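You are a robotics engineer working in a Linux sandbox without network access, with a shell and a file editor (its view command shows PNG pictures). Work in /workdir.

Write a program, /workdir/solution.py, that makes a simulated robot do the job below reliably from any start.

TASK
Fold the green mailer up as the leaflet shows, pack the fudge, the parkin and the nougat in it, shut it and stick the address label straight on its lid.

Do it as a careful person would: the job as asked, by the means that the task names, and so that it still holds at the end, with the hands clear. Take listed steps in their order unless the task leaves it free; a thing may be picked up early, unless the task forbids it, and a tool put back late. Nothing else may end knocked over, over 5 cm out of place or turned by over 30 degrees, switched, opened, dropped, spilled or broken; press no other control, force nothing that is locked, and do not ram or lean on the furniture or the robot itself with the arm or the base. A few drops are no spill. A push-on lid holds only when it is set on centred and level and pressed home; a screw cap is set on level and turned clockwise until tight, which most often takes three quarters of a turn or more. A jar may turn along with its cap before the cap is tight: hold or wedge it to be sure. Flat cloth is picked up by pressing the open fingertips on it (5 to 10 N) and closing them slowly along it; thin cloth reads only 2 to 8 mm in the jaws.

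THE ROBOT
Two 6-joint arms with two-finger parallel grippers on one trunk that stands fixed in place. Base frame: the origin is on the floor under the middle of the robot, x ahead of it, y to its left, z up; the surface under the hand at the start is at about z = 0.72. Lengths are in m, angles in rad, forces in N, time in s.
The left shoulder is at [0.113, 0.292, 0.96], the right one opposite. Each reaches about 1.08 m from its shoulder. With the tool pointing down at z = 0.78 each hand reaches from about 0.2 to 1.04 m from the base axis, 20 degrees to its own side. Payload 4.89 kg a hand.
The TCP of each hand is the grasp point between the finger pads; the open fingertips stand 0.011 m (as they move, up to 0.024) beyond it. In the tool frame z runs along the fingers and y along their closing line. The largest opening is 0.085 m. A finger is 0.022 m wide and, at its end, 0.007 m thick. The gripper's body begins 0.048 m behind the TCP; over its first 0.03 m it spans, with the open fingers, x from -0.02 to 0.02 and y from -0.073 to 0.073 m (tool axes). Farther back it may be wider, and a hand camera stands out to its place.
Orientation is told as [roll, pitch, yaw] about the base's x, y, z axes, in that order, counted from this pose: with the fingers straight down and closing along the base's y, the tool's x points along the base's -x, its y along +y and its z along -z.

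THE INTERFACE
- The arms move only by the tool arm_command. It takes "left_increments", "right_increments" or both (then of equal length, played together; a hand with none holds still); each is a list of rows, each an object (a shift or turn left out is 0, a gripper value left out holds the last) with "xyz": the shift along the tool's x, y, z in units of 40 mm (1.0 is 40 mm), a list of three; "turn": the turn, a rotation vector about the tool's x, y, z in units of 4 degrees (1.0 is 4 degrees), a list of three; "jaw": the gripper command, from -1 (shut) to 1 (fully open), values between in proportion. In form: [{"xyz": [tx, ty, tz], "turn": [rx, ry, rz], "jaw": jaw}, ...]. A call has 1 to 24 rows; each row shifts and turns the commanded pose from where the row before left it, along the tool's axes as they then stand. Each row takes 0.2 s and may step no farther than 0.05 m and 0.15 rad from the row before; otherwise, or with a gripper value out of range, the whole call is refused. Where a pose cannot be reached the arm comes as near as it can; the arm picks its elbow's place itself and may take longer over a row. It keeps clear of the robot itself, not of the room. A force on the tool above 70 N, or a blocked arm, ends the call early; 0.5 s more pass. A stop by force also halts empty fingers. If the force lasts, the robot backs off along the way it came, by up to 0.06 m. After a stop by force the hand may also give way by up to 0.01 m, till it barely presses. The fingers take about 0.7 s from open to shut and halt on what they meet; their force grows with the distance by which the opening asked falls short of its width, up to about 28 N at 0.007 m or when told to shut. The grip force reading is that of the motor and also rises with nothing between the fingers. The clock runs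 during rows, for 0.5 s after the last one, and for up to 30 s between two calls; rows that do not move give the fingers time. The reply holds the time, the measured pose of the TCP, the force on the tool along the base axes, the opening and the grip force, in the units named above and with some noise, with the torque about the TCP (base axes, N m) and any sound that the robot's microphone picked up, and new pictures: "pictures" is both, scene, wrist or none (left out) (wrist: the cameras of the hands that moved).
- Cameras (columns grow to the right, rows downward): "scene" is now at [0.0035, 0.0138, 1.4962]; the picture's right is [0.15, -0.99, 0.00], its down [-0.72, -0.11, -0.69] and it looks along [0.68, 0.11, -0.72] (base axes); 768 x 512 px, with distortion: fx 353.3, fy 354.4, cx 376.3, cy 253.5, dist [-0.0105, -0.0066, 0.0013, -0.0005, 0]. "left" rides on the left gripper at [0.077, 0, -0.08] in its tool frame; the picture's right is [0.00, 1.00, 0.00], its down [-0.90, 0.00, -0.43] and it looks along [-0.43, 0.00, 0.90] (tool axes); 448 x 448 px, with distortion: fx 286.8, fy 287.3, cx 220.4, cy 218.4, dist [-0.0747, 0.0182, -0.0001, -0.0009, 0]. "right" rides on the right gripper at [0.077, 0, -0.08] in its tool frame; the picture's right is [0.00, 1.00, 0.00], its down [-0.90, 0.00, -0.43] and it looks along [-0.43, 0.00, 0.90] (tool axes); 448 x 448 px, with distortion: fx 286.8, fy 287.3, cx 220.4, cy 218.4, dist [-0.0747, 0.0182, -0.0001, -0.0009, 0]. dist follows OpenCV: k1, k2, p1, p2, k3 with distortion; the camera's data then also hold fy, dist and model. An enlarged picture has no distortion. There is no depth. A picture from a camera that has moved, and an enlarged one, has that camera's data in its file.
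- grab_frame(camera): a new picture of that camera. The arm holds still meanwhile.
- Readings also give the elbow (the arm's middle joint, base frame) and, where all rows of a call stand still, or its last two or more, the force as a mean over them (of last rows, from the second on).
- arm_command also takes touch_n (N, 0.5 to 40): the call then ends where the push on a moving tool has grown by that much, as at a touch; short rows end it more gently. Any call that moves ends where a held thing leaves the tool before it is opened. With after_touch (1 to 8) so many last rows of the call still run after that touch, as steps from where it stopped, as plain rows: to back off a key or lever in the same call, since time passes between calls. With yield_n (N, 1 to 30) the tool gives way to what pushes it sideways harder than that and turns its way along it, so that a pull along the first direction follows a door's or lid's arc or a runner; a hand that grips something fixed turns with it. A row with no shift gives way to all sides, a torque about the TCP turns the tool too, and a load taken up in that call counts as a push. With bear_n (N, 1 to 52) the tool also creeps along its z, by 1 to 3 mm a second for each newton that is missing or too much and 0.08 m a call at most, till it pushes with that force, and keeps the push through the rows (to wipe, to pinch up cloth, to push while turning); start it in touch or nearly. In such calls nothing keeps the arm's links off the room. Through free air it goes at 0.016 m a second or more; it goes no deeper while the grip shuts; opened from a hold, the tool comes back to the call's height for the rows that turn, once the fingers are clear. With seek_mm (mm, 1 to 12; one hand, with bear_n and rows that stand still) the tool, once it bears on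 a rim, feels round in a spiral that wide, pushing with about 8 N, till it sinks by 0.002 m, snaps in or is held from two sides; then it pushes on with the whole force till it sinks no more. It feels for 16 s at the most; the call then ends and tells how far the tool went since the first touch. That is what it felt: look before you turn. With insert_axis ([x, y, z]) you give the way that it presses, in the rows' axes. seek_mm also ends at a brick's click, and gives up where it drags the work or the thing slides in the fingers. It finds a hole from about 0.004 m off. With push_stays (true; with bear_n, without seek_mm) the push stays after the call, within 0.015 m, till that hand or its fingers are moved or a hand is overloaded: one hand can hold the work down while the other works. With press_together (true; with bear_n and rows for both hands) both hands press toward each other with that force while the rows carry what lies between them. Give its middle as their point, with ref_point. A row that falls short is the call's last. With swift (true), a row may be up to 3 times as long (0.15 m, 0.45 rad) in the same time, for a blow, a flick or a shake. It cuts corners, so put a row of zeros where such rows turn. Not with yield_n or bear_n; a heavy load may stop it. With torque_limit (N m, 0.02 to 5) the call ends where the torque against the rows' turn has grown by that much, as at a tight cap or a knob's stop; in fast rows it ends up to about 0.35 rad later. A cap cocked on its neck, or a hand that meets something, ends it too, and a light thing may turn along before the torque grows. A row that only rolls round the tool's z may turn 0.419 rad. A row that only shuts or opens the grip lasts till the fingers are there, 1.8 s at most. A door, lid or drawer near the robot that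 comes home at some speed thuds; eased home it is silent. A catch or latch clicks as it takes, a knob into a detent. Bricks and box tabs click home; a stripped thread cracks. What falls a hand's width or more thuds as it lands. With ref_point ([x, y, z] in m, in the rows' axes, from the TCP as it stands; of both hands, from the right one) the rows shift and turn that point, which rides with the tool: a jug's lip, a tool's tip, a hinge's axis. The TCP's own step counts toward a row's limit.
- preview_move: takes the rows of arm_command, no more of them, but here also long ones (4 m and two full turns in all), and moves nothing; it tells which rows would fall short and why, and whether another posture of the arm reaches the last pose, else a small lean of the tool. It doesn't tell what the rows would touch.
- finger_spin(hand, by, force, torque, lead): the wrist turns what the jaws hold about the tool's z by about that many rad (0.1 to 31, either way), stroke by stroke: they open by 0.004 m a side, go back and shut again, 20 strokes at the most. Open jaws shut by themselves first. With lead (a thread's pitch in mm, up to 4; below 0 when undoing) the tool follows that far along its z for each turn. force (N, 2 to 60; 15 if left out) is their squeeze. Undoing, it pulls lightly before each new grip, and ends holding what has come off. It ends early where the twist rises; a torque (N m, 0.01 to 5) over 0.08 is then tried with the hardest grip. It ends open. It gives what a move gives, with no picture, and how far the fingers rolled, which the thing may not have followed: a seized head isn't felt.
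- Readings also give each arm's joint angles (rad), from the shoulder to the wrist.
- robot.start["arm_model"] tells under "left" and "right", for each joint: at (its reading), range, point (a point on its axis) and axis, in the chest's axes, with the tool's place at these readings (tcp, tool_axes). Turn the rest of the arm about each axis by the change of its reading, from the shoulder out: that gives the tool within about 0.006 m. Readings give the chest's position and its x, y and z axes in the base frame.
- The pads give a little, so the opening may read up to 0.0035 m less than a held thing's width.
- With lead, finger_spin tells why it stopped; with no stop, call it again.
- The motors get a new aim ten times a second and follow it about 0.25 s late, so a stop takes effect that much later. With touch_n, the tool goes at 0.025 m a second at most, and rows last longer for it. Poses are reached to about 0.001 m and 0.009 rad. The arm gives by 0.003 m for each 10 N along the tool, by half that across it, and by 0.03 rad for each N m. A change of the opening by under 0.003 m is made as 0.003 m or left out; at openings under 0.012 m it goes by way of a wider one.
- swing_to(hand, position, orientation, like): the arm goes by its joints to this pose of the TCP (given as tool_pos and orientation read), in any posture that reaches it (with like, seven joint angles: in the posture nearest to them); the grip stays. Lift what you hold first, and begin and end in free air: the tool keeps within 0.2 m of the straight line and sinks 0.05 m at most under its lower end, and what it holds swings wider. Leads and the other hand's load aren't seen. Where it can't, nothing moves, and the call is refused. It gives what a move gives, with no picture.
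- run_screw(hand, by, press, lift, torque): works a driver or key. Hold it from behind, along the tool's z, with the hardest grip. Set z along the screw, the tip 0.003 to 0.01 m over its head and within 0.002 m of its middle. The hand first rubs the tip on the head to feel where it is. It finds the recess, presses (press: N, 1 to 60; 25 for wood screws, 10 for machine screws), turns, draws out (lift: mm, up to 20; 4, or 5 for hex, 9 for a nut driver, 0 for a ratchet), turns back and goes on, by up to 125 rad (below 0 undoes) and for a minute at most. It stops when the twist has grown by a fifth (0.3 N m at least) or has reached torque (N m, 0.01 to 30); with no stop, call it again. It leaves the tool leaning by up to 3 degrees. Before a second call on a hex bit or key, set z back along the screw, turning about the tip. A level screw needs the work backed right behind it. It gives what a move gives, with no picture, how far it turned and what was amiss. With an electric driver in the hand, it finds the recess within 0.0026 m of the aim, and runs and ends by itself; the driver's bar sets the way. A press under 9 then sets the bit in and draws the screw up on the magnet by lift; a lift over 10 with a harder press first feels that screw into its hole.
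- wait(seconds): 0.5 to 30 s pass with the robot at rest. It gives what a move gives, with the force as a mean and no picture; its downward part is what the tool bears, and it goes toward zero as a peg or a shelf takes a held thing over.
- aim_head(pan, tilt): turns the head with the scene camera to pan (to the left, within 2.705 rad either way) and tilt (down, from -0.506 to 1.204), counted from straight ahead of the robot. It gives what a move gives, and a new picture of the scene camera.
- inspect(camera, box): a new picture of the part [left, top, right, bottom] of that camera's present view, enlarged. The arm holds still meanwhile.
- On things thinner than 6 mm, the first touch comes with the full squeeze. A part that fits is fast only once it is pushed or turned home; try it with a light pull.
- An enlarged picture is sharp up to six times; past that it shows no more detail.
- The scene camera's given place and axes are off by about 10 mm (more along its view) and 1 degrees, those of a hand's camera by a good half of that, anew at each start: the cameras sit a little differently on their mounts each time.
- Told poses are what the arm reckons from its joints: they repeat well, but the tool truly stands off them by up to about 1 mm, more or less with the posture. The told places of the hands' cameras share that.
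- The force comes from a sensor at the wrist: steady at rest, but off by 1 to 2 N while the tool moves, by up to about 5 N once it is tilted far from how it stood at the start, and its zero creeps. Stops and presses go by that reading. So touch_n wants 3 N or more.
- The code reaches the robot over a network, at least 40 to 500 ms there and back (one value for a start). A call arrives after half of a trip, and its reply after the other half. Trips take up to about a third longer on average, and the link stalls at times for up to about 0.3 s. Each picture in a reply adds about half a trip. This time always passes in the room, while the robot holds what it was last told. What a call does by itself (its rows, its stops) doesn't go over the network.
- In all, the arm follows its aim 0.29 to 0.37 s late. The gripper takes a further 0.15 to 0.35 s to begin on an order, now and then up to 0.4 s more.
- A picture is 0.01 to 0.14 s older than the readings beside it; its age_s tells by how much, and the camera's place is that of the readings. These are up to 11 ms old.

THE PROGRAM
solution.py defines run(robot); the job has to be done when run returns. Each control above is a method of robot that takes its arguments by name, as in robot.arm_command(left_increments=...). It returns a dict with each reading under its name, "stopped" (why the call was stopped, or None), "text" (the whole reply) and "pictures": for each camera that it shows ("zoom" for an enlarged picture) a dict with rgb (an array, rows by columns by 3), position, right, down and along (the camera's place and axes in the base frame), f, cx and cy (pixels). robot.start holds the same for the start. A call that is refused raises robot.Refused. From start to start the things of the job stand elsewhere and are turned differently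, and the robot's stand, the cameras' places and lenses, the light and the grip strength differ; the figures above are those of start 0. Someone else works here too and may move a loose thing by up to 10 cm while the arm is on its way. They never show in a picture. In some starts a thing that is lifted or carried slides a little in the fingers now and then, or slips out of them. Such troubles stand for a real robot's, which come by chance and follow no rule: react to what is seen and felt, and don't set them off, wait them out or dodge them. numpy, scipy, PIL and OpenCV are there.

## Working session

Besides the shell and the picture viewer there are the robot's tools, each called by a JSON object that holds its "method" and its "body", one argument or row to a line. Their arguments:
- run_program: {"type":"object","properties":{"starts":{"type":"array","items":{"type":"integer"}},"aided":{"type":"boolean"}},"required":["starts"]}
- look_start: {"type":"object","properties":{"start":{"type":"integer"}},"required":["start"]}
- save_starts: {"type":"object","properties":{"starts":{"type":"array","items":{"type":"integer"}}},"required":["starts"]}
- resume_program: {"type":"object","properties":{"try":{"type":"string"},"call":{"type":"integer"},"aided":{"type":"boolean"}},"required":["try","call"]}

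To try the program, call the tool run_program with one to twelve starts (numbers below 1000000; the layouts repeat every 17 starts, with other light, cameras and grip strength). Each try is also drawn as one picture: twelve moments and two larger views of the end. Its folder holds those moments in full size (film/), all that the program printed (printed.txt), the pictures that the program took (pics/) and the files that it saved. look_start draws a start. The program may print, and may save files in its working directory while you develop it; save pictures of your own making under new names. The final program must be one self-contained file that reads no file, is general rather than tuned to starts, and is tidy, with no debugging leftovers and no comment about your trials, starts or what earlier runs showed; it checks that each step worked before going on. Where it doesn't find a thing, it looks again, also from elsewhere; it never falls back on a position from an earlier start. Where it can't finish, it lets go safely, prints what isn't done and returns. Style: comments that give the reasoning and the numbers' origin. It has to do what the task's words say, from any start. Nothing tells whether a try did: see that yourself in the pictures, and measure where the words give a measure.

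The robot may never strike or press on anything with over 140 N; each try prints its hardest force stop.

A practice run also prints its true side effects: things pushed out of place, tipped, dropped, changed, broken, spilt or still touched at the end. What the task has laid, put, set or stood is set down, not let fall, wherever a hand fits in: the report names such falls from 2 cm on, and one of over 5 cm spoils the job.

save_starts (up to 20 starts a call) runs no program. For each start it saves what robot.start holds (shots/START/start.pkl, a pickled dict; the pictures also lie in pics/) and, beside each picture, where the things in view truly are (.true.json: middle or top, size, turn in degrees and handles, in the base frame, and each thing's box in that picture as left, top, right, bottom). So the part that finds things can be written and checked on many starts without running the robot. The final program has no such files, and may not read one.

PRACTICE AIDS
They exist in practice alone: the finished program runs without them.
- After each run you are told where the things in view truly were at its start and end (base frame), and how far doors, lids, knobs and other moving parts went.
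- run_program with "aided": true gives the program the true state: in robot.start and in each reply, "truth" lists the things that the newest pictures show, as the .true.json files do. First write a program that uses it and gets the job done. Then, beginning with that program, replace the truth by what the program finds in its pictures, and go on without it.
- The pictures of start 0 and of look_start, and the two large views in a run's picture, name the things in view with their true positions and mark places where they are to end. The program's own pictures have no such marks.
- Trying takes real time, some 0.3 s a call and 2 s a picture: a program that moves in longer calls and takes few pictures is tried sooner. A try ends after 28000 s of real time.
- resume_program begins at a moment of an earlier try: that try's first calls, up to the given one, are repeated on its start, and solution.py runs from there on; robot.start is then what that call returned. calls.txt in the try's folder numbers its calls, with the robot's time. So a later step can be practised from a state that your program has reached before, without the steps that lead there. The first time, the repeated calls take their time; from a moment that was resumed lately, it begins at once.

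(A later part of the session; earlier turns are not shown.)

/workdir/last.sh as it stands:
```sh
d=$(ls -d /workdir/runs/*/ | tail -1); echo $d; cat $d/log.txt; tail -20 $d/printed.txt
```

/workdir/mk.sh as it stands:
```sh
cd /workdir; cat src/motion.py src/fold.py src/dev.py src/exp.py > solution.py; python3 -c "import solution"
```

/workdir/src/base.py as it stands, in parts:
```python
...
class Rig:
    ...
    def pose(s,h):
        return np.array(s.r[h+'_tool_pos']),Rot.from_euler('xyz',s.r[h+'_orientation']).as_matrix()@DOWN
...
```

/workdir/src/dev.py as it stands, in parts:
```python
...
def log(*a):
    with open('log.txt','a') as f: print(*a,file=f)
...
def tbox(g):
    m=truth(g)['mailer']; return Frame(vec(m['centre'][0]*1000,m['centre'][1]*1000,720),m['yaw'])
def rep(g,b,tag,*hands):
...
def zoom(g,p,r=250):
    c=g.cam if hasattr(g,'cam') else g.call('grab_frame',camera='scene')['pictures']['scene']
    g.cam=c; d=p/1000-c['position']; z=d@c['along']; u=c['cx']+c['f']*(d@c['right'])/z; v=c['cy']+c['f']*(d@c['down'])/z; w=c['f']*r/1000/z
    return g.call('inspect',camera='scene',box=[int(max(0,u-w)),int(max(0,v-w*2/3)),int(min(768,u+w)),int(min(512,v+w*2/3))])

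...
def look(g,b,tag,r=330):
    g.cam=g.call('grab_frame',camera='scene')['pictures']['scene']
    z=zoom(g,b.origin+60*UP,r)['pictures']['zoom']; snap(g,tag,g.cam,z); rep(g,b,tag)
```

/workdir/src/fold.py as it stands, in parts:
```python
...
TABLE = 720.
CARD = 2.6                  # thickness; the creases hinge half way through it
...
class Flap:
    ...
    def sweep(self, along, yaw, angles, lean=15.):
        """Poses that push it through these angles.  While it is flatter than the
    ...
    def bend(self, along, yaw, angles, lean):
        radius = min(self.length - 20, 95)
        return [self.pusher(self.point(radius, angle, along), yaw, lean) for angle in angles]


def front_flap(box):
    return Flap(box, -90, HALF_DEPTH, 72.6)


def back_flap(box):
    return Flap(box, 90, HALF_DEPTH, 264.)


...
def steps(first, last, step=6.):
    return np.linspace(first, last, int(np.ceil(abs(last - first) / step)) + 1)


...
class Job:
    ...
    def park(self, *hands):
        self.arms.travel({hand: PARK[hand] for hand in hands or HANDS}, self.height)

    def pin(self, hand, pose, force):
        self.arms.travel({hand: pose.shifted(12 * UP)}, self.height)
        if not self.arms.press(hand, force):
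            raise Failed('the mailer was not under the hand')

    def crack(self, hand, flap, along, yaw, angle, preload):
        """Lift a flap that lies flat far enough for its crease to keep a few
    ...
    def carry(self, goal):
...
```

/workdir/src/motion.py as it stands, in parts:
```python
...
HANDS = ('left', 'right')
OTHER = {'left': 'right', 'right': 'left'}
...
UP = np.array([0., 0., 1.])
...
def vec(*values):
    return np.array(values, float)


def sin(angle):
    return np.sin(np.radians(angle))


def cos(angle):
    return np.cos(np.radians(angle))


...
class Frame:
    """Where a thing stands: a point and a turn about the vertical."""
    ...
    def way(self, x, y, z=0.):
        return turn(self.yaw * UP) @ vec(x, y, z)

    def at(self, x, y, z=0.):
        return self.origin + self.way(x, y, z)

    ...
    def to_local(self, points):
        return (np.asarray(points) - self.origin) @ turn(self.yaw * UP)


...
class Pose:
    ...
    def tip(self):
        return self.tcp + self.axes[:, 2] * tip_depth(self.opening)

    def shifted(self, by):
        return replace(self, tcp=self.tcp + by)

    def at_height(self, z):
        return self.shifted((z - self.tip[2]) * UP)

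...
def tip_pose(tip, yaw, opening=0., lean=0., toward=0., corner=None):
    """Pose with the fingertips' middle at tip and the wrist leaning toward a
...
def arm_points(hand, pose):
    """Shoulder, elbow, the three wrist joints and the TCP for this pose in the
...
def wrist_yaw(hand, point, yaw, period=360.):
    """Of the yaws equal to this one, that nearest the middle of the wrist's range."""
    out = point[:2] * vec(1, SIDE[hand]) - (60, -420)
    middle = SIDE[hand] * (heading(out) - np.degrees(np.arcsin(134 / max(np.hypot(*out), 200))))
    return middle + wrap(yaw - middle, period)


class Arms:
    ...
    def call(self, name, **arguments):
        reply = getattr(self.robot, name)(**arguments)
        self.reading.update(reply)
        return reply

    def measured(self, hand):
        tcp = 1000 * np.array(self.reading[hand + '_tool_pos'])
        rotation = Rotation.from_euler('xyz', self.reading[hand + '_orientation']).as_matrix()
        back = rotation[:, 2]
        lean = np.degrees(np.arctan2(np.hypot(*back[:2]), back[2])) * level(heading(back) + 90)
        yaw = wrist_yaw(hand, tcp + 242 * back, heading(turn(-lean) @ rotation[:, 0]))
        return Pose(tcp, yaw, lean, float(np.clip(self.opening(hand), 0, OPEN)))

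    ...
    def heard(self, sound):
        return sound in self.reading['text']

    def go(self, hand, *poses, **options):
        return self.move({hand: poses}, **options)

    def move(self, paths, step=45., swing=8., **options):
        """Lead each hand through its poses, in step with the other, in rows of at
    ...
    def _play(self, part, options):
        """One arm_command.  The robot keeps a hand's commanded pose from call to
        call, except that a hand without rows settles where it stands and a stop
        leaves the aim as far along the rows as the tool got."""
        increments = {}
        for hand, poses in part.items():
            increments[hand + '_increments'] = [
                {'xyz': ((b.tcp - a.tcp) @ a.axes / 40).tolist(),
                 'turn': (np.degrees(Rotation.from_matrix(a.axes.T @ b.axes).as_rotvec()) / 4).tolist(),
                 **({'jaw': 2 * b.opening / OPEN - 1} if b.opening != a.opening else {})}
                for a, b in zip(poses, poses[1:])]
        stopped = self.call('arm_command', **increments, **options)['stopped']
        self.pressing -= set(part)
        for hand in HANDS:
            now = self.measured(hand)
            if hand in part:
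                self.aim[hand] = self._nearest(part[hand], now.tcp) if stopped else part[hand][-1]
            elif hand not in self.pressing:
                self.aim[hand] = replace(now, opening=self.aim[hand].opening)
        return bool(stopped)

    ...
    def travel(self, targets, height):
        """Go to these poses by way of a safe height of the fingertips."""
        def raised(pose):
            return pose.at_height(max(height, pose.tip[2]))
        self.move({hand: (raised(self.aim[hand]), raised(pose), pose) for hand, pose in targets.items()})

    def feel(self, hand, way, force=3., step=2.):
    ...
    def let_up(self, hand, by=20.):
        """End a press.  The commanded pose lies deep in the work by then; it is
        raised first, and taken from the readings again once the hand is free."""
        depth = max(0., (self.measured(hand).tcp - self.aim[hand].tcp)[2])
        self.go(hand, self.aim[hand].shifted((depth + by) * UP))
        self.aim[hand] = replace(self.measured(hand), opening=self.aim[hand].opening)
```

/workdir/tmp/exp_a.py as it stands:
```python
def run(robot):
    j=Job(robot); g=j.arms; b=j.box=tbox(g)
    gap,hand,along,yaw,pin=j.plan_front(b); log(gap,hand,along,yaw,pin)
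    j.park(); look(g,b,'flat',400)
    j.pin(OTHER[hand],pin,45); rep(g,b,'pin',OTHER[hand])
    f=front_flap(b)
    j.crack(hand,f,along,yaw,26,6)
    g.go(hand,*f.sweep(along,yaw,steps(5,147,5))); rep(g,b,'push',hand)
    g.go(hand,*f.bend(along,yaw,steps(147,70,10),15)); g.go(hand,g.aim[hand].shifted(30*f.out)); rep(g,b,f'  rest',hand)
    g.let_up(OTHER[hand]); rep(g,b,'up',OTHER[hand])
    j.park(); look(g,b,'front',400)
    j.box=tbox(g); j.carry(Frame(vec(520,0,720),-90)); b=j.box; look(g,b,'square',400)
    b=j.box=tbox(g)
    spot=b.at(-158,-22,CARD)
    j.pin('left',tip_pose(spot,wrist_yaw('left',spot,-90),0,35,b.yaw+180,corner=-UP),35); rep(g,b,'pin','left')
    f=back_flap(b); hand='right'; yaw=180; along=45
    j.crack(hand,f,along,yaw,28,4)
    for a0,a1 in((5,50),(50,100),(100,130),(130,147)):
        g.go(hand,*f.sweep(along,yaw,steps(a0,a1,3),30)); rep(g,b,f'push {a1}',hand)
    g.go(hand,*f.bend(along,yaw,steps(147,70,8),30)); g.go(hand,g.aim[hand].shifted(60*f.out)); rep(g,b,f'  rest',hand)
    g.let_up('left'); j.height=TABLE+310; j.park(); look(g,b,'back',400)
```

```bash
cd /workdir; sed -i 's/box.yaw + 90 + change \/ 2, 180)/box.yaw + change \/ 2, 180)/' src/fold.py
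cp src/exp.py tmp/exp_a.py
cat > src/exp.py <<'E'
def run(robot):
    j=Job(robot); g=j.arms; b=j.box=Frame(vec(650,95,720),-128.); b.origin=b.at(-1,2)
    hand,along,yaw='left',28,-38; g.pressing.add('right')
    f=front_flap(b)
    g.go(hand,*f.sweep(along,yaw,steps(5,90,5))); a0=90
    for a,t in ((90,0),(90,10),(120,0),(120,0),(120,5),(120,20),(132,0),(132,10),(132,0),(140,10)):
        g.go(hand,*f.bend(along,yaw,steps(a0,a,6),15)); rep(g,b,f'push {a}',hand)
        if t: g.call('wait',seconds=t); rep(g,b,f' held {t}',hand)
        a0=max(a-70,40) 
        g.go(hand,*f.sweep(along,yaw,steps(a,a0-10,10))); rep(g,b,f'    rest')
        g.go(hand,*f.sweep(along,yaw,steps(a0-10,80,10))); a0=80
    g.go(hand,*f.sweep(along,yaw,steps(80,50,10))); rep(g,b,f'    rest')
    g.call('wait',seconds=20); rep(g,b,f'    rest')
E
sh mk.sh
```

```text
(no output)
```

{"method": "resume_program", "body": {
  "try": "017_start0",
  "call": 14,
  "aided": true
}}

```text
start 0: the program ran to its end; ended at 192 s after 38 calls; force stops 0; side effects: tuck box is still touched; picture: runs/018_start0/film.png
truly, at the start (base frame, m): green mailer middle [0.65, 0.095, 0.721], turned -128.0 degrees; fudge middle [0.744, 0.534, 0.728], turned 142.0 degrees; green mailer inside top [0.653, 0.093, 0.723], turned -128.0 degrees; parkin middle [0.876, 0.477, 0.728], turned 165.0 degrees; nougat middle [0.885, 0.56, 0.728], turned 175.0 degrees; address label middle [0.806, -0.307, 0.795], turned -115.0 degrees; green mailer right outer wall middle [0.564, -0.016, 0.721], turned to 0.0 degrees (shut 90.0, open 0.0); green mailer right wall top middle [0.54, -0.047, 0.721], turned to 0.0 degrees (shut 90.0, open 0.0); green mailer right inner wall middle [0.516,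 -0.078, 0.721], turned to 0.0 degrees (shut 90.0, open 0.0); green mailer right back ear middle [0.65, -0.067, 0.721], turned to 0.0 degrees (shut 90.0, open 0.0); green mailer right front ear middle [0.493, 0.054, 0.721], turned to -0.0 degrees (shut 90.0, open 0.0); green mailer back wall middle [0.73, 0.034, 0.721], turned to -0.0 degrees (shut 90.0, open 0.0); green mailer front wall middle [0.571, 0.157, 0.721], turned to 0.0 degrees (shut 90.0, open 0.0); green mailer right lid wing middle [0.735, -0.122, 0.721], turned to 0.0 degrees (shut 90.0, open 0.0); green mailer left front ear middle [0.65, 0.258, 0.721], turned to -0.0 degrees (shut 90.0, open 0.0); green mailer lid middle [0.808, -0.027, 0.721], turned to -0.0 degrees (shut 90.0, open 0.0)
truly, at the end (base frame, m): green mailer middle [0.654, 0.096, 0.721], turned -127.0 degrees; fudge middle [0.744, 0.534, 0.728], turned 142.0 degrees; green mailer inside top [0.657, 0.094, 0.723], turned -127.0 degrees; parkin middle [0.876, 0.477, 0.728], turned 165.0 degrees; nougat middle [0.885, 0.56, 0.728], turned 175.0 degrees; green mailer front wall middle [0.599, 0.138, 0.757], turned to 81.9 degrees (shut 90.0, open 0.0); green mailer back wall middle [0.734, 0.035, 0.721], turned to 0.0 degrees (shut 90.0, open 0.0); green mailer right front ear middle [0.521, 0.036, 0.756], turned to -1.0 degrees (shut 90.0, open 0.0); green mailer right outer wall middle [0.569, -0.015, 0.722], turned to 0.0 degrees (shut 90.0, open 0.0); green mailer right back ear middle [0.655, -0.066, 0.722], turned to 0.0 degrees (shut 90.0, open 0.0); green mailer right wall top middle [0.545, -0.047, 0.722], turned to -0.0 degrees (shut 90.0, open 0.0); green mailer left front ear middle [0.677, 0.241, 0.756], turned to -1.0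 degrees (shut 90.0, open 0.0); green mailer lid middle [0.812, -0.025, 0.721], turned to -0.0 degrees (shut 90.0, open 0.0); green mailer left back ear middle [0.811, 0.138, 0.722], turned to 0.0 degrees (shut 90.0, open 0.0); green mailer left outer wall middle [0.739, 0.207, 0.722], turned to 0.0 degrees (shut 90.0, open 0.0); green mailer right lid wing middle [0.74, -0.12, 0.721], turned to 0.0 degrees (shut 90.0, open 0.0)
truly, parts that move: green mailer right outer wall turns from 90 (shut) to 0 (open) degrees: 0 at the start, 0 to 0 on the way, 0 at the end; green mailer right wall top turns from 90 (shut) to 0 (open) degrees: 0 at the start, 0 to 0 on the way, -0 at the end; green mailer right inner wall turns from 90 (shut) to 0 (open) degrees: 0 at the start, 0 to 0 on the way, 0 at the end; green mailer right back ear turns from 90 (shut) to 0 (open) degrees: 0 at the start, 0 to 0 on the way, 0 at the end; green mailer right front ear turns from 90 (shut) to 0 (open) degrees: -0 at the start, -5.8 to -0 on the way, -1 at the end; green mailer back wall turns from 90 (shut) to 0 (open) degrees: -0 at the start, -0 to -0 on the way, 0 at the end; green mailer front wall turns from 90 (shut) to 0 (open) degrees: 0 at the start, 0 to 137.8 on the way, 81.9 at the end; green mailer right lid wing turns from 90 (shut) to 0 (open) degrees: 0 at the start, 0 to 0 on the way, 0 at the end
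```

```bash
cd /workdir; sh last.sh
```

```text
/workdir/runs/018_start0/
[2 39s] push 90 |l tip=[ 28.2 -77.1 50.7] e=[ 0.3 -1.2 -0.4] F=[-0.3 -4.6 -0.5] o=0.0 fw=89 box=[-0. -0. 1.],-128.0,0
[3 41s] rest fw=46 box=[-0. -0. 1.],-128.0,0
[5 45s] push 90 |l tip=[ 28.3 -76.6 50.9] e=[ 0.4 -0.6 -0.2] F=[-1.7 -3.8 -0.7] o=0.0 fw=89 box=[-0. -0. 1.],-128.0,0
[6 56s] held 10 |l tip=[ 28.4 -76.5 50.9] e=[ 0.6 -0.5 -0.2] F=[-1.5 -3.3 -0.7] o=0.0 fw=89 box=[-1. 0. 1.],-127.0,0
[7 58s] rest fw=51 box=[-1. 0. 1.],-127.0,0
[9 63s] push 120 |l tip=[ 28.3 -49.3 44.7] e=[0.4 0.2 0. ] F=[-0.8 -4.5 0.4] o=0.0 fw=120 box=[-1. 0. 1.],-127.0,0
[10 66s] rest fw=61 box=[-1. 0. 1.],-127.0,0
[12 70s] push 120 |l tip=[ 28.3 -49.6 44.6] e=[ 0.3 -0.1 -0.1] F=[ 0.3 -4.1 0. ] o=0.0 fw=120 box=[-1. 0. 1.],-127.0,0
[13 73s] rest fw=65 box=[-1. 0. 1.],-127.0,0
[15 78s] push 120 |l tip=[ 28.3 -49.8 44.7] e=[ 0.3 -0.4 0. ] F=[ 1.7 -3.3 0.4] o=0.0 fw=120 box=[-2. -0. 1.],-127.0,0
[16 84s] held 5 |l tip=[ 28.1 -49.8 44.7] e=[ 0.1 -0.4 0. ] F=[ 1.3 -3.1 0.4] o=0.0 fw=120 box=[-2. -0. 1.],-127.0,0
[17 87s] rest fw=70 box=[-2. -0. 1.],-127.0,0
[19 91s] push 120 |l tip=[ 28.4 -49.7 44.9] e=[ 0.4 -0.1 0.2] F=[ 0.2 -3.4 0. ] o=0.0 fw=120 box=[-2. -0. 1.],-127.0,0
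[20 112s] held 20 |l tip=[ 28. -49.4 44.9] e=[0.1 0.1 0.2] F=[-0.6 -2.9 0. ] o=0.0 fw=120 box=[-2. -0. 1.],-127.0,0
[21 115s] rest fw=70 box=[-2. -0. 1.],-127.0,0
[23 120s] push 132 |l tip=[ 27.9 -41.1 39.1] e=[ 0.1 -0.7 0.7] F=[-1.5 -2.8 1.6] o=0.0 fw=131 box=[-2. -0. 1.],-127.0,0
[24 123s] rest fw=74 box=[-2. -0. 1.],-127.0,0
[26 128s] push 132 |l tip=[ 28.4 -41. 38.8] e=[ 0.5 -0.7 0.4] F=[-0.8 -2.7 1.4] o=0.0 fw=131 box=[-2. 1. 1.],-127.0,0
[27 139s] held 10 |l tip=[ 28.3 -41. 38.8] e=[ 0.4 -0.6 0.4] F=[ 0.1 -2.4 0.8] o=0.0 fw=131 box=[-2. 1. 1.],-127.0,0
[28 142s] rest fw=78 box=[-2. 1. 1.],-127.0,0
[30 146s] push 132 |l tip=[ 28.2 -41. 39.3] e=[ 0.4 -0.6 0.9] F=[-1.4 -1.9 1.9] o=0.0 fw=131 box=[-2. 1. 1.],-127.0,0
[31 149s] rest fw=78 box=[-2. 1. 1.],-127.0,0
[33 154s] push 140 |l tip=[ 27.7 -36.4 35.2] e=[-0.1 -1.2 1.9] F=[-1.3 -6.2 3.9] o=0.0 fw=137 lfe=-4 rfe=-4 box=[-2. 1. 1.],-127.0,0
[34 165s] held 10 |l tip=[ 27.7 -36. 34.9] e=[-0.2 -0.8 1.6] F=[-1.4 -5.4 3.4] o=0.0 fw=138 lfe=-6 rfe=-6 box=[-2. 1. 1.],-127.0,0
[35 168s] rest fw=82 lfe=-1 rfe=-1 box=[-2. 1. 1.],-127.0,0
[37 171s] rest fw=82 lfe=-1 rfe=-1 box=[-2. 1. 1.],-127.0,0
[38 192s] rest fw=82 lfe=-1 rfe=-1 box=[-2. 1. 1.],-127.0,0
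```

```bash
cd /workdir
head -20 runs/018_start0/calls.txt | tail -8
cat > src/exp.py <<'E'
def run(robot):
    j=Job(robot); g=j.arms; b=j.box=Frame(vec(650,95,720),-128.); b.origin=b.at(-1,2)
    hand,along,yaw='left',28,-38; g.pressing.add('right'); g.aim['right']=g.aim['right'].shifted(-22*UP)
    f=front_flap(b)
    g.go(hand,*f.sweep(along,yaw,steps(5,143,6))); g.call('wait',seconds=8); rep(g,b,'push',hand)
    g.go(hand,*f.bend(along,yaw,steps(143,70,12),15),f.bend(along,yaw,[70],15)[0].shifted(30*f.out)); rep(g,b,f'  rest',hand)
    g.let_up(OTHER[hand]); rep(g,b,'up',OTHER[hand])
    j.park(); look(g,b,'front',400)
    j.box=tbox(g); j.carry(Frame(vec(520,0,720),-90)); b=j.box; look(g,b,'square',400)
    b=j.box=tbox(g)
    spot=b.at(-158,-22,CARD)
    j.pin('left',tip_pose(spot,wrist_yaw('left',spot,-90),0,35,b.yaw+180,corner=-UP),35); rep(g,b,'pin','left')
    f=back_flap(b); hand='right'; yaw=180; along=45
    j.crack(hand,f,along,yaw,28,4)
    for a0,a1 in((5,50),(50,100),(100,130),(130,143)):
        g.go(hand,*f.sweep(along,yaw,steps(a0,a1,4),30)); rep(g,b,f'push {a1}',hand)
    g.call('wait',seconds=8); rep(g,b,'push',hand)
    g.go(hand,*f.bend(along,yaw,steps(143,70,8),30)); g.go(hand,g.aim[hand].shifted(60*f.out)); rep(g,b,f'  rest',hand)
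    g.let_up('left'); j.height=TABLE+310; j.park(); look(g,b,'back',400)
E
sh mk.sh
```

```text
13 31.1 s arm_command
14 32.7 s arm_command
15 37.4 s arm_command
16 38.6 s arm_command
17 41.0 s arm_command
18 43.3 s arm_command
19 44.9 s arm_command
20 55.7 s wait
```

{"method": "resume_program", "body": {
  "try": "017_start0",
  "call": 14,
  "aided": true
}}

```text
start 0: the program ran to its end; ended at 136 s after 35 calls; force stops 0; side effects: none; picture: runs/019_start0/film.png
truly, at the start (base frame, m): green mailer middle [0.65, 0.095, 0.721], turned -128.0 degrees; fudge middle [0.744, 0.534, 0.728], turned 142.0 degrees; green mailer inside top [0.653, 0.093, 0.723], turned -128.0 degrees; parkin middle [0.876, 0.477, 0.728], turned 165.0 degrees; nougat middle [0.885, 0.56, 0.728], turned 175.0 degrees; address label middle [0.806, -0.307, 0.795], turned -115.0 degrees; green mailer right outer wall middle [0.564, -0.016, 0.721], turned to 0.0 degrees (shut 90.0, open 0.0); green mailer right wall top middle [0.54, -0.047, 0.721], turned to 0.0 degrees (shut 90.0, open 0.0); green mailer right inner wall middle [0.516, -0.078, 0.721], turned to 0.0 degrees (shut 90.0, open 0.0); green mailer right back ear middle [0.65, -0.067, 0.721], turned to 0.0 degrees (shut 90.0, open 0.0); green mailer right front ear middle [0.493, 0.054, 0.721], turned to -0.0 degrees (shut 90.0, open 0.0); green mailer back wall middle [0.73, 0.034, 0.721], turned to -0.0 degrees (shut 90.0, open 0.0); green mailer front wall middle [0.571, 0.157, 0.721], turned to 0.0 degrees (shut 90.0, open 0.0); green mailer right lid wing middle [0.735, -0.122, 0.721], turned to 0.0 degrees (shut 90.0, open 0.0); green mailer left front ear middle [0.65, 0.258, 0.721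], turned to -0.0 degrees (shut 90.0, open 0.0); green mailer lid middle [0.808, -0.027, 0.721], turned to -0.0 degrees (shut 90.0, open 0.0)
truly, at the end (base frame, m): green mailer middle [0.52, 0.002, 0.722], turned -90.0 degrees; fudge middle [0.744, 0.534, 0.728], turned 142.0 degrees; green mailer inside top [0.524, 0.002, 0.723], turned -90.0 degrees; parkin middle [0.876, 0.477, 0.728], turned 165.0 degrees; nougat middle [0.885, 0.56, 0.728], turned 175.0 degrees; address label middle [0.806, -0.307, 0.795], turned -115.0 degrees; green mailer left front ear middle [0.451, 0.131, 0.756], turned to -0.9 degrees (shut 90.0, open 0.0); green mailer left wall top middle [0.52, 0.181, 0.722], turned to 0.8 degrees (shut 90.0, open 0.0); green mailer left outer wall middle [0.52, 0.142, 0.721], turned to -0.0 degrees (shut 90.0, open 0.0); green mailer left inner wall middle [0.52, 0.221, 0.722], turned to -0.0 degrees (shut 90.0, open 0.0); green mailer lid middle [0.719, 0.001, 0.722], turned to 0.0 degrees (shut 90.0, open 0.0); green mailer back wall middle [0.62, 0.001, 0.721], turned to -0.0 degrees (shut 90.0, open 0.0); green mailer left lid wing middle [0.72, 0.12, 0.722], turned to 0.0 degrees (shut 90.0, open 0.0); green mailer left back ear middle [0.619, 0.13, 0.722], turned to 0.0 degrees (shut 90.0, open 0.0); green mailer front wall middle [0.451, 0.002, 0.757], turned to 83.2 degrees (shut 90.0, open 0.0); green mailer tuck flap middle [0.814, 0.0, 0.722], turned to -0.0 degrees (shut 90.0, open 0.0)
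truly, parts that move: green mailer right outer wall turns from 90 (shut) to 0 (open) degrees: 0 at the start, 0 to 0 on the way, 0 at the end; green mailer right wall top turns from 90 (shut) to 0 (open) degrees: 0 at the start, 0 to 0 on the way, 0 at the end; green mailer right inner wall turns from 90 (shut) to 0 (open) degrees: 0 at the start, 0 to 0 on the way, -0 at the end; green mailer right back ear turns from 90 (shut) to 0 (open) degrees: 0 at the start, 0 to 0 on the way, 0 at the end; green mailer right front ear turns from 90 (shut) to 0 (open) degrees: -0 at the start, -11.9 to -0 on the way, -0.9 at the end; green mailer back wall turns from 90 (shut) to 0 (open) degrees: -0 at the start, -0 to 0.1 on the way, -0 at the end; green mailer front wall turns from 90 (shut) to 0 (open) degrees: 0 at the start, 0 to 140.8 on the way, 83.2 at the end; green mailer right lid wing turns from 90 (shut) to 0 (open) degrees: 0 at the start, 0 to 0 on the way, 0 at the end
```

```bash
cd /workdir; sh last.sh
```

```text
/workdir/runs/019_start0/
[2 47s] push |l tip=[ 28.1 -35.2 32.7] e=[ 0.2 -1.7 1.5] F=[-0.8 -7.3 4.6] o=0.0 fw=141 lfe=-12 rfe=-12 box=[-0. -0. 1.],-127.0,0
[3 50s] rest |l tip=[ 28.4 -123.6 47.8] e=[0.5 0.2 0.4] F=[-0.1 -0.2 -0.4] o=0.0 fw=83 lfe=-1 rfe=-1 box=[-0. -0. 1.],-127.0,0
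[4 52s] up |r tip=[28.8 25.5 24.5] e=[0. 0. 0.] F=[0. 0.3 0.1] o=0.0 fw=83 lfe=-1 rfe=-1 box=[-0. -0. 1.],-127.0,0
[7 58s] front box=[-0. -0. 1.],-127.0,0
[9 65s] grip |l tip=[ 0.3 -65.5 33.7] e=[ 0.2 -1.6 1.8] F=[-0.2 -0.4 0.4] o=2.9 fw=90 lfe=-1 rfe=-1 box=[-0. -1. 2.],-127.0,0
[14 76s] square box=[-1. -1. 2.],-90.0,0
[18 87s] pin |l tip=[-150. -22.6 8.5] e=[-1.4 -0.7 16.5] F=[ 0.1 -8.6 47.2] o=0.0 fw=83 lfe=-1 lwt=1 rfe=-1 box=[0. 0. 2.],-90.0,0
   [19]> right hand out of reach, approached as far as the arm can: row 24 (row 24: joint 3 at its end (1 is at the shoulder); short by 0.023 m and 0.087 rad)
[24 107s] push 50 |r tip=[-38.5 226.2 182.7] e=[ 7.1 -13.5 -0.5] F=[-0.1 0.5 -0.6] o=0.0 fw=83 lfe=-1 lwt=1 box=[0. 0. 2.],-90.0,0
[25 111s] push 100 |r tip=[-56.5 19.6 234.9] e=[-10.3 -13.1 -1.3] F=[-0.6 0.6 0.3] o=0.0 fw=83 lfe=-1 lwt=1 rfe=-1 box=[0. 0. 2.],-90.0,0
[26 114s] push 130 |r tip=[-58.6 1.4 67.6] e=[-12.4 -12.2 -1.7] F=[-0.9 0.4 0.1] o=0.0 fw=83 lfe=-1 lwt=1 rfe=-1 box=[0. 0. 2.],-90.0,0
[27 116s] push 143 |r tip=[-60.8 -13.1 52.6] e=[-14.6 -11.8 -1.3] F=[-0.7 0.5 0.2] o=0.0 fw=83 lfe=-1 lwt=1 rfe=-1 box=[0. 0. 2.],-90.0,0
[28 125s] push |r tip=[-60.5 -12.9 52.6] e=[-14.3 -11.6 -1.3] F=[-0.6 0.4 0.5] o=0.0 fw=83 lfe=-1 lwt=1 rfe=-1 box=[0. 1. 2.],-90.0,0
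[30 130s] rest |r tip=[-44.3 154. 83.8] e=[ 1.9 -13.4 -0.7] F=[-0.3 0.5 0.1] o=0.0 fw=83 lfe=-1 lwt=1 box=[0. 1. 2.],-90.0,0
   [32]> right hand out of reach, approached as far as the arm can: row 5 (row 5: joint 3 at its end (1 is at the shoulder); short by 0.011 m and 0.0 rad)
   [33]> right hand out of reach, approached as far as the arm can: row 1 (row 1: joint 3 at its end (1 is at the shoulder); short by 0.024 m and 0.105 rad)
[35 135s] back fw=83 lfe=-1 lwt=1 box=[-1. 1. 2.],-90.0,0
```

```bash
cd /workdir; python3 - <<'E'
import pickle,numpy as np
s=pickle.load(open('shots/0/start.pkl','rb'))
m=s['arm_model']['right']
for k,v in m.items():
    if k=='joints':
        for j in v: print(j)
    else: print(k,v)
import json
for s in range(17):
    T={t['name']:t for t in json.load(open(f'/workdir/shots/{s}/pics/000_scene.true.json'))['things']}
    print(s,' '.join(f"{n.split()[-1][:4]}({T[n]['centre'][0]*1000:.0f},{T[n]['centre'][1]*1000:.0f},{T[n]['yaw']:.0f})" for n in ('green mailer','address label','fudge','parkin','nougat') if n in T))
E
cat runs/019_start0/calls.txt | sed -n 20,34p
```

```text
at [0.44942, 0.3262, 0.0, 1.4584, 1.78512, 1.57027, 0.44977]
range [[-2.96706, 2.96706], [-1.65806, 1.95477], [0.0, 0.0], [0.03491, 2.86234], [-1.15192, 4.76475], [-2.96706, 2.96706], [-3.05433, 3.05433]]
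point [[0.06, -0.42, 0.0], [0.0001, -0.2957, 0.0], [0.0001, -0.2957, 0.0], [0.1797, -0.3545, 0.4026], [0.5247, -0.1881, 0.3194], [0.4695, -0.0737, 0.3194], [0.5596, -0.0302, 0.2194]]
axis [[0.0, 0.0, 1.0], [-0.4344, 0.9007, 0.0], [0.0, 0.0, 0.0], [-0.4344, 0.9007, 0.0], [0.4344, -0.9007, 0.0], [-0.9007, -0.4344, -0.0005], [0.0002, 0.0007, -1.0]]
slides [False, False, False, False, False, False, False]
tcp [0.5596, -0.0301, 0.0774]
tool_axes [[-1.0, 0.0004, -0.0002], [0.0004, 1.0, 0.0007], [0.0002, 0.0007, -1.0]]
0 mail(650,95,-128) labe(806,-307,-115) fudg(744,534,142) park(876,477,165) noug(885,560,175)
1 mail(591,230,142) labe(805,-281,-122) fudg(977,325,-167) park(944,507,41) noug(790,374,-149)
2 mail(684,34,61) labe(837,-301,-115) fudg(587,421,-67) park(748,395,92) noug(901,270,143)
3 mail(637,134,127) labe(625,-342,-127) fudg(734,418,-176) park(857,217,-87) noug(798,533,-154)
4 mail(669,-73,-178) labe(717,-502,-61) fudg(725,219,-57) park(956,102,69) noug(851,148,-84)
5 mail(822,-105,100) labe(763,-472,-52) fudg(540,130,91) park(801,267,141) noug(652,203,-138)
6 mail(613,27,59) labe(631,-260,-119) fudg(707,342,169) park(700,500,-179) noug(849,387,131)
7 mail(679,-105,64) labe(849,-454,-97) fudg(812,266,82) park(910,312,-86) noug(912,149,-83)
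8 mail(670,-96,131) labe(717,-420,-96) fudg(534,347,170) park(776,218,2) noug(712,418,78)
9 mail(701,139,161) labe(855,-322,-119) fudg(681,388,142) park(721,535,2) noug(832,443,-60)
10 mail(725,-116,-1) labe(729,-435,-129) fudg(934,23,6) park(958,163,-121) noug(903,399,-135)
11 mail(473,53,-151) labe(745,-392,-62) fudg(538,366,111) park(814,197,99) noug(702,399,104)
12 mail(620,-34,139) labe(697,-416,-61) fudg(616,228,98) park(744,270,-150) noug(824,430,26)
13 mail(633,70,-147) labe(862,-232,-118) fudg(658,487,-156) park(715,327,-128) noug(909,397,-7)
14 mail(601,121,-104) labe(639,-348,-90) fudg(533,346,25) park(830,299,-42) noug(699,517,-170)
15 mail(652,-33,-13) labe(645,-332,-70) fudg(522,362,-112) park(638,496,-125) noug(715,370,125)
16 mail(534,113,-15) labe(589,-242,-123) fudg(486,531,149) park(789,434,-81) noug(784,570,-13)
20 58.1 s grab_frame
21 58.7 s inspect
22 62.9 s arm_command
23 65.4 s arm_command
24 69.8 s arm_command
25 71.8 s arm_command
26 76.2 s arm_command
27 76.5 s grab_frame
28 77.0 s inspect
29 81.6 s arm_command
30 84.3 s arm_command
31 85.5 s arm_command
32 86.7 s arm_command
33 93.6 s arm_command
34 95.2 s arm_command
```

View /workdir/runs/019_start0/film.png

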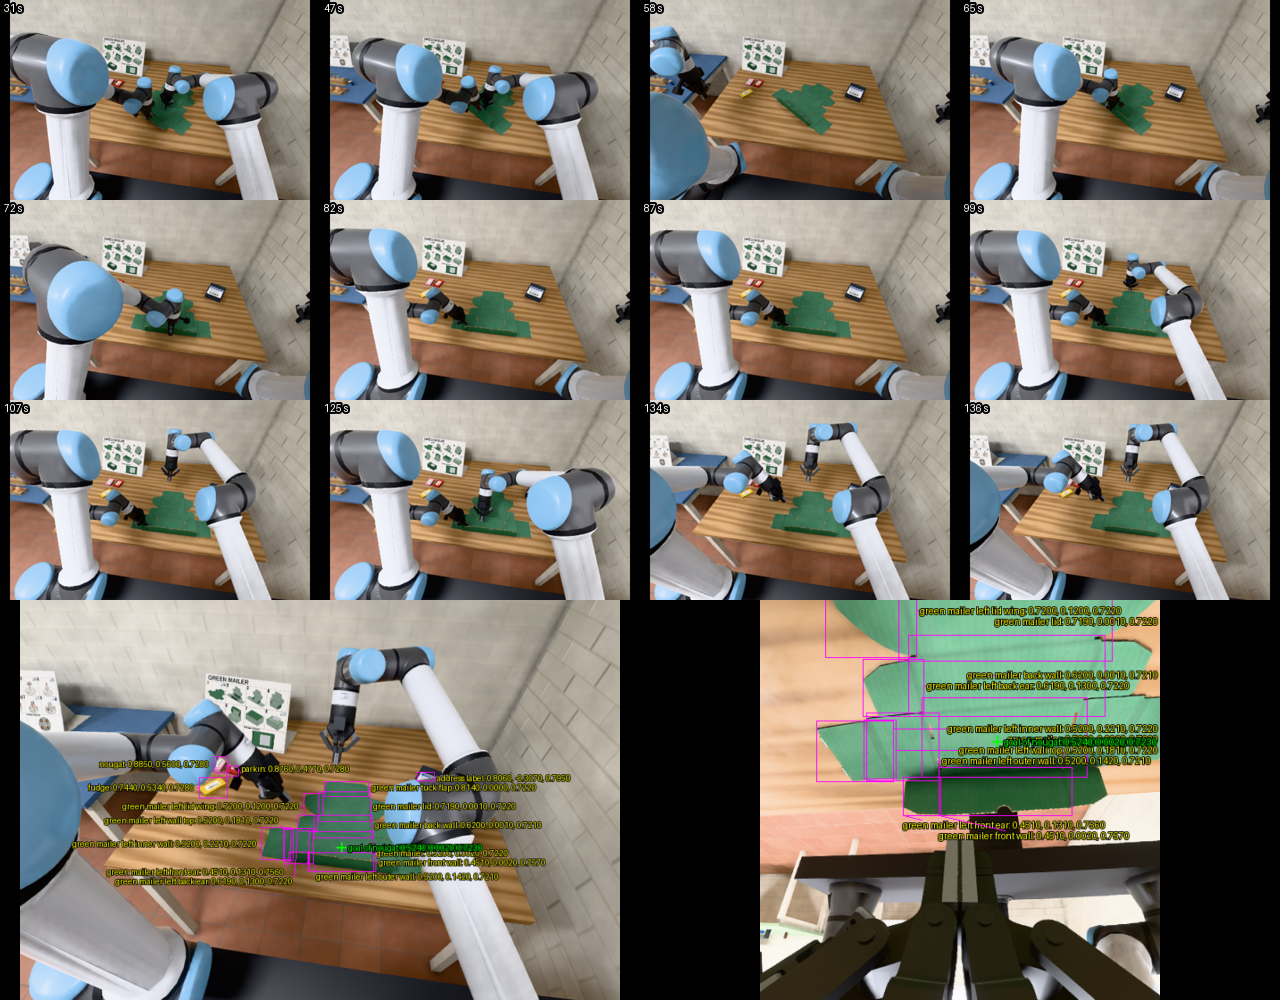

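```bash
cd /workdir; python3 - <<'E'
s=open('/workdir/src/motion.py').read()
s=s.replace("""        stopped = self.call('arm_command', **increments, **options)['stopped']
        self.pressing -= set(part)
        for hand in HANDS:
            now = self.measured(hand)
            if hand in part:
""","""        stopped = self.call('arm_command', **increments, **options)['stopped']
        self.pressing -= set(part)
        for hand in HANDS:
            now = self.measured(hand)
            if self.heard(hand + ' hand out of reach'):
                self.aim[hand], stopped = replace(now, opening=part[hand][-1].opening), True
            elif hand in part:
""")
s=s.replace("""        def raised(pose):
            return pose.at_height(max(height, pose.tip[2]))
        self.move({hand: (raised(self.aim[hand]), raised(pose), pose) for hand, pose in targets.items()})
""","""        def raised(hand, pose):
            options = (pose.at_height(z) for z in np.arange(height, pose.tip[2], -10))
            return next((option for option in options if arm_points(hand, option) is not None), pose)
        self.move({hand: (raised(hand, self.aim[hand]), raised(hand, pose), pose) for hand, pose in targets.items()})
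""")
open('/workdir/src/motion.py','w').write(s)
E
cat > src/exp.py <<'E'
def run(robot):
    j=Job(robot); g=j.arms
    j.box=tbox(g); j.carry(Frame(vec(480,0,720),-90)); b=j.box; look(g,b,'square',400)
    b=j.box=tbox(g)
    spot=b.at(-158,-22,CARD)
    j.pin('left',tip_pose(spot,wrist_yaw('left',spot,-90),0,35,b.yaw+180,corner=-UP),30); rep(g,b,'pin','left')
    f=back_flap(b); hand='right'; yaw=180; along=35
    j.crack(hand,f,along,yaw,25,4)
    for a0,a1 in((5,50),(50,100),(100,130),(130,143)):
        g.go(hand,*f.sweep(along,yaw,steps(a0,a1,4),30)); rep(g,b,f'push {a1}',hand)
    g.call('wait',seconds=8); rep(g,b,'push',hand)
    g.go(hand,*f.bend(along,yaw,steps(143,70,8),30)); g.go(hand,g.aim[hand].shifted(50*f.out),g.aim[hand].shifted(50*f.out+b.way(320,0,40))); rep(g,b,f'  rest',hand)
    g.let_up('left'); j.park(); look(g,b,'back',400)
E
sh mk.sh
```

```text
(no output)
```

{"method": "resume_program", "body": {
  "try": "019_start0",
  "call": 27,
  "aided": true
}}

```text
start 0: the program ran to its end; ended at 169 s after 32 calls; force stops 0; side effects: none; picture: runs/020_start0/film.png
truly, at the start (base frame, m): green mailer middle [0.65, 0.095, 0.721], turned -128.0 degrees; fudge middle [0.744, 0.534, 0.728], turned 142.0 degrees; green mailer inside top [0.653, 0.093, 0.723], turned -128.0 degrees; parkin middle [0.876, 0.477, 0.728], turned 165.0 degrees; nougat middle [0.885, 0.56, 0.728], turned 175.0 degrees; address label middle [0.806, -0.307, 0.795], turned -115.0 degrees; green mailer right outer wall middle [0.564, -0.016, 0.721], turned to 0.0 degrees (shut 90.0, open 0.0); green mailer right wall top middle [0.54, -0.047, 0.721], turned to 0.0 degrees (shut 90.0, open 0.0); green mailer right inner wall middle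 [0.516, -0.078, 0.721], turned to 0.0 degrees (shut 90.0, open 0.0); green mailer right back ear middle [0.65, -0.067, 0.721], turned to 0.0 degrees (shut 90.0, open 0.0); green mailer right front ear middle [0.493, 0.054, 0.721], turned to -0.0 degrees (shut 90.0, open 0.0); green mailer back wall middle [0.73, 0.034, 0.721], turned to -0.0 degrees (shut 90.0, open 0.0); green mailer front wall middle [0.571, 0.157, 0.721], turned to 0.0 degrees (shut 90.0, open 0.0); green mailer right lid wing middle [0.735, -0.122, 0.721], turned to 0.0 degrees (shut 90.0, open 0.0); green mailer left front ear middle [0.65, 0.258, 0.721], turned to -0.0 degrees (shut 90.0, open 0.0); green mailer lid middle [0.808, -0.027, 0.721], turned to -0.0 degrees (shut 90.0, open 0.0)
truly, at the end (base frame, m): green mailer middle [0.478, 0.001, 0.722], turned -90.0 degrees; fudge middle [0.744, 0.534, 0.728], turned 142.0 degrees; green mailer inside top [0.482, 0.001, 0.723], turned -90.0 degrees; parkin middle [0.876, 0.477, 0.728], turned 165.0 degrees; nougat middle [0.885, 0.56, 0.728], turned 175.0 degrees; address label middle [0.806, -0.307, 0.795], turned -115.0 degrees; green mailer left inner wall middle [0.48, 0.22, 0.722], turned to 0.0 degrees (shut 90.0, open 0.0); green mailer right inner wall middle [0.476, -0.219, 0.722], turned to 0.0 degrees (shut 90.0, open 0.0)
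truly, parts that move: green mailer right outer wall turns from 90 (shut) to 0 (open) degrees: 0 at the start, 0 to 0 on the way, -0 at the end; green mailer right wall top turns from 90 (shut) to 0 (open) degrees: 0 at the start, 0 to 0 on the way, 0 at the end; green mailer right inner wall turns from 90 (shut) to 0 (open) degrees: 0 at the start, 0 to 0 on the way, 0 at the end; green mailer right back ear turns from 90 (shut) to 0 (open) degrees: 0 at the start, 0 to 0 on the way, 0 at the end; green mailer right front ear turns from 90 (shut) to 0 (open) degrees: -0 at the start, -11.9 to -0 on the way, -0.9 at the end; green mailer back wall turns from 90 (shut) to 0 (open) degrees: -0 at the start, -0 to 6.9 on the way, -0 at the end; green mailer front wall turns from 90 (shut) to 0 (open) degrees: 0 at the start, 0 to 140.8 on the way, 83.2 at the end; green mailer right lid wing turns from 90 (shut) to 0 (open) degrees: 0 at the start, -0.1 to 0 on the way, -0 at the end
```

```bash
cd /workdir; sh last.sh
```

```text
/workdir/runs/020_start0/
[2 83s] grip |l tip=[ -0.5 -65.9 31.8] e=[-0.5 -1.8 -0.1] F=[-0.1 -0.3 0.2] o=2.9 fw=90 lfe=-1 rfe=-1 box=[-0. -2. 2.],-90.0,0
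[7 93s] square box=[-0. -2. 2.],-90.0,0
[11 103s] pin |l tip=[-149.1 -23.8 8.7] e=[-0.4 -1.9 14. ] F=[-0.4 -7.5 43.9] o=0.0 fw=83 lfe=-1 lwt=1 rfe=-1 box=[0. 0. 2.],-90.0,0
[16 118s] edge |r tip=[-34.5 340.1 0.5] e=[ 0.5 -0. -0.2] F=[-0.5 2.1 0. ] o=0.0 fw=83 lfe=-1 lwt=1 box=[0. 0. 2.],-90.0,0
[17 120s] preload |r tip=[-34.4 340. 1.9] e=[0.6 3.7 1.2] F=[0.3 9.2 0.1] o=0.0 fw=83 lfe=-1 lwt=1 box=[0. 0. 2.],-90.0,0
[19 130s] cracked |r tip=[-34.5 311.5 109.8] e=[ 0.5 -0.1 -0.8] F=[ 0.2 -0. 0. ] o=0.0 fw=83 lfe=-1 lwt=1 box=[0. 0. 2.],-90.0,0
[20 132s] off |r tip=[-35.2 348.1 1.6] e=[-0.2 0.1 -0.4] F=[ 0.5 -0.2 0. ] o=0.0 fw=83 lfe=-1 lwt=1 box=[0. 0. 2.],-90.0,0
[21 135s] push 50 |r tip=[-34.5 240.6 183. ] e=[ 0.5 -0. -0.2] F=[-0.6 0.5 0.2] o=0.0 fw=83 lfe=-1 lwt=1 box=[0. 0. 2.],-90.0,0
[22 139s] push 100 |r tip=[-34.8 33.5 235.9] e=[ 0.2 -0.1 -0.3] F=[-0.6 0.6 -0.3] o=0.0 fw=83 lfe=-1 lwt=1 rfe=-1 box=[0. 0. 2.],-90.0,0
[23 142s] push 130 |r tip=[-34.4 14.5 68.1] e=[ 0.5 0. -1.3] F=[-0.8 0.7 0. ] o=0.0 fw=83 lfe=-1 lwt=1 rfe=-1 box=[0. 0. 2.],-90.0,0
[24 144s] push 143 |r tip=[-35.3 -0.4 52.6] e=[-0.4 0. -1.3] F=[-0.6 0.7 0. ] o=0.0 fw=83 lfe=-1 lwt=1 rfe=-1 box=[0. 0. 2.],-90.0,0
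[25 153s] push |r tip=[-35.1 -0.4 52.7] e=[-0.2 0. -1.2] F=[-0.7 0.6 -0.1] o=0.0 fw=83 lfe=-1 lwt=1 rfe=-1 box=[0. 0. 2.],-90.0,0
   [27]> right hand out of reach, approached as far as the arm can: row 9 (row 9: joint 6 at its end (1 is at the shoulder); short by 0.012 m and 0.017 rad)
[27 159s] rest |r tip=[233.8 158.3 117.4] e=[0. 0. 0.] F=[-1.2 0.5 -0.2] o=0.0 fw=83 lfe=-1 lwt=1 box=[0. 0. 2.],-90.0,0
[32 168s] back box=[-1. 0. 2.],-90.0,0
```

```bash
cd /workdir; sed -n 36,46p runs/020_start0/calls.txt
cat > src/exp.py <<'E'
def run(robot):
    j=Job(robot); g=j.arms; g.pressing.add('left'); b=j.box=Frame(vec(478,1,720),-90.)
    hand='right'; f=back_flap(b)
    zoom(g,b.at(0,200),170)
    edge=g.aim[hand]; log(b.to_local(edge.tip))
    radius=f.length-4
    for a0,a1 in((0,0),(0,1),(1,3),(3,6),(6,9),(9,12),(12,15),(15,18),(18,21),(21,25)):
        g.go(hand,*[edge.shifted((radius*cos(a)-f.length)*f.out+radius*sin(a)*UP) for a in steps(a0,a1,0.7)]); rep(g,b,f'{a1}',hand)
    zoom(g,b.at(0,200),170)
E
sh mk.sh
```

```text
36 100.8 s arm_command
37 102.0 s arm_command
38 103.2 s arm_command
39 110.0 s arm_command
40 111.7 s arm_command
41 113.6 s arm_command
42 115.1 s arm_command
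43 118.5 s arm_command
44 119.7 s arm_command
45 125.6 s arm_command
46 129.8 s arm_command
```

{"method": "resume_program", "body": {
  "try": "020_start0",
  "call": 43,
  "aided": true
}}

```text
start 0: the program ran to its end; ended at 141 s after 13 calls; force stops 0; side effects: tuck box left side is still touched; picture: runs/021_start0/film.png
truly, at the start (base frame, m): green mailer middle [0.65, 0.095, 0.721], turned -128.0 degrees; fudge middle [0.744, 0.534, 0.728], turned 142.0 degrees; green mailer inside top [0.653, 0.093, 0.723], turned -128.0 degrees; parkin middle [0.876, 0.477, 0.728], turned 165.0 degrees; nougat middle [0.885, 0.56, 0.728], turned 175.0 degrees; address label middle [0.806, -0.307, 0.795], turned -115.0 degrees; green mailer right outer wall middle [0.564, -0.016, 0.721], turned to 0.0 degrees (shut 90.0, open 0.0); green mailer right wall top middle [0.54, -0.047, 0.721], turned to 0.0 degrees (shut 90.0, open 0.0); green mailer right inner wall middle [0.516, -0.078, 0.721], turned to 0.0 degrees (shut 90.0, open 0.0); green mailer right back ear middle [0.65, -0.067, 0.721], turned to 0.0 degrees (shut 90.0, open 0.0); green mailer right front ear middle [0.493, 0.054, 0.721], turned to -0.0 degrees (shut 90.0, open 0.0); green mailer back wall middle [0.73, 0.034, 0.721], turned to -0.0 degrees (shut 90.0, open 0.0); green mailer front wall middle [0.571, 0.157, 0.721], turned to 0.0 degrees (shut 90.0, open 0.0); green mailer right lid wing middle [0.735, -0.122, 0.721], turned to 0.0 degrees (shut 90.0, open 0.0); green mailer left front ear middle [0.65, 0.258, 0.721], turned to -0.0 degrees (shut 90.0, open 0.0); green mailer lid middle [0.808, -0.027, 0.721], turned to -0.0 degrees (shut 90.0, open 0.0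)
truly, at the end (base frame, m): green mailer middle [0.478, 0.0, 0.722], turned -90.0 degrees; fudge middle [0.744, 0.534, 0.728], turned 142.0 degrees; green mailer inside top [0.482, 0.0, 0.723], turned -90.0 degrees; parkin middle [0.876, 0.477, 0.728], turned 165.0 degrees; nougat middle [0.885, 0.56, 0.728], turned 175.0 degrees; green mailer left wall top middle [0.479, 0.18, 0.721], turned to 0.7 degrees (shut 90.0, open 0.0); green mailer left outer wall middle [0.479, 0.14, 0.721], turned to -0.1 degrees (shut 90.0, open 0.0); green mailer left front ear middle [0.41, 0.13, 0.756], turned to -0.9 degrees (shut 90.0, open 0.0); green mailer left inner wall middle [0.48, 0.219, 0.722], turned to 0.0 degrees (shut 90.0, open 0.0); green mailer left back ear middle [0.578, 0.128, 0.722], turned to 0.0 degrees (shut 90.0, open 0.0); green mailer tuck flap middle [0.773, -0.002, 0.722], turned to 0.3 degrees (shut 90.0, open 0.0); green mailer front wall middle [0.41, 0.001, 0.757], turned to 83.2 degrees (shut 90.0, open 0.0); green mailer lid middle [0.677, -0.001, 0.722], turned to 0.1 degrees (shut 90.0, open 0.0); green mailer left lid wing middle [0.679, 0.118, 0.722], turned to 0.0 degrees (shut 90.0, open 0.0); green mailer back wall middle [0.579, -0.001, 0.722], turned to -0.0 degrees (shut 90.0, open 0.0); green mailer right lid wing middle [0.677, -0.121, 0.722], turned to -0.1 degrees (shut 90.0, open 0.0)
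truly, parts that move: green mailer right outer wall turns from 90 (shut) to 0 (open) degrees: 0 at the start, 0 to 0 on the way, 0 at the end; green mailer right wall top turns from 90 (shut) to 0 (open) degrees: 0 at the start, 0 to 0 on the way, 0 at the end; green mailer right inner wall turns from 90 (shut) to 0 (open) degrees: 0 at the start, 0 to 0 on the way, 0 at the end; green mailer right back ear turns from 90 (shut) to 0 (open) degrees: 0 at the start, 0 to 0 on the way, 0 at the end; green mailer right front ear turns from 90 (shut) to 0 (open) degrees: -0 at the start, -0.9 to -0 on the way, -0.9 at the end; green mailer back wall turns from 90 (shut) to 0 (open) degrees: -0 at the start, -0 to 6.9 on the way, -0 at the end; green mailer front wall turns from 90 (shut) to 0 (open) degrees: 0 at the start, 0 to 90.3 on the way, 83.2 at the end; green mailer right lid wing turns from 90 (shut) to 0 (open) degrees: 0 at the start, -0.1 to 0 on the way, -0.1 at the end
```

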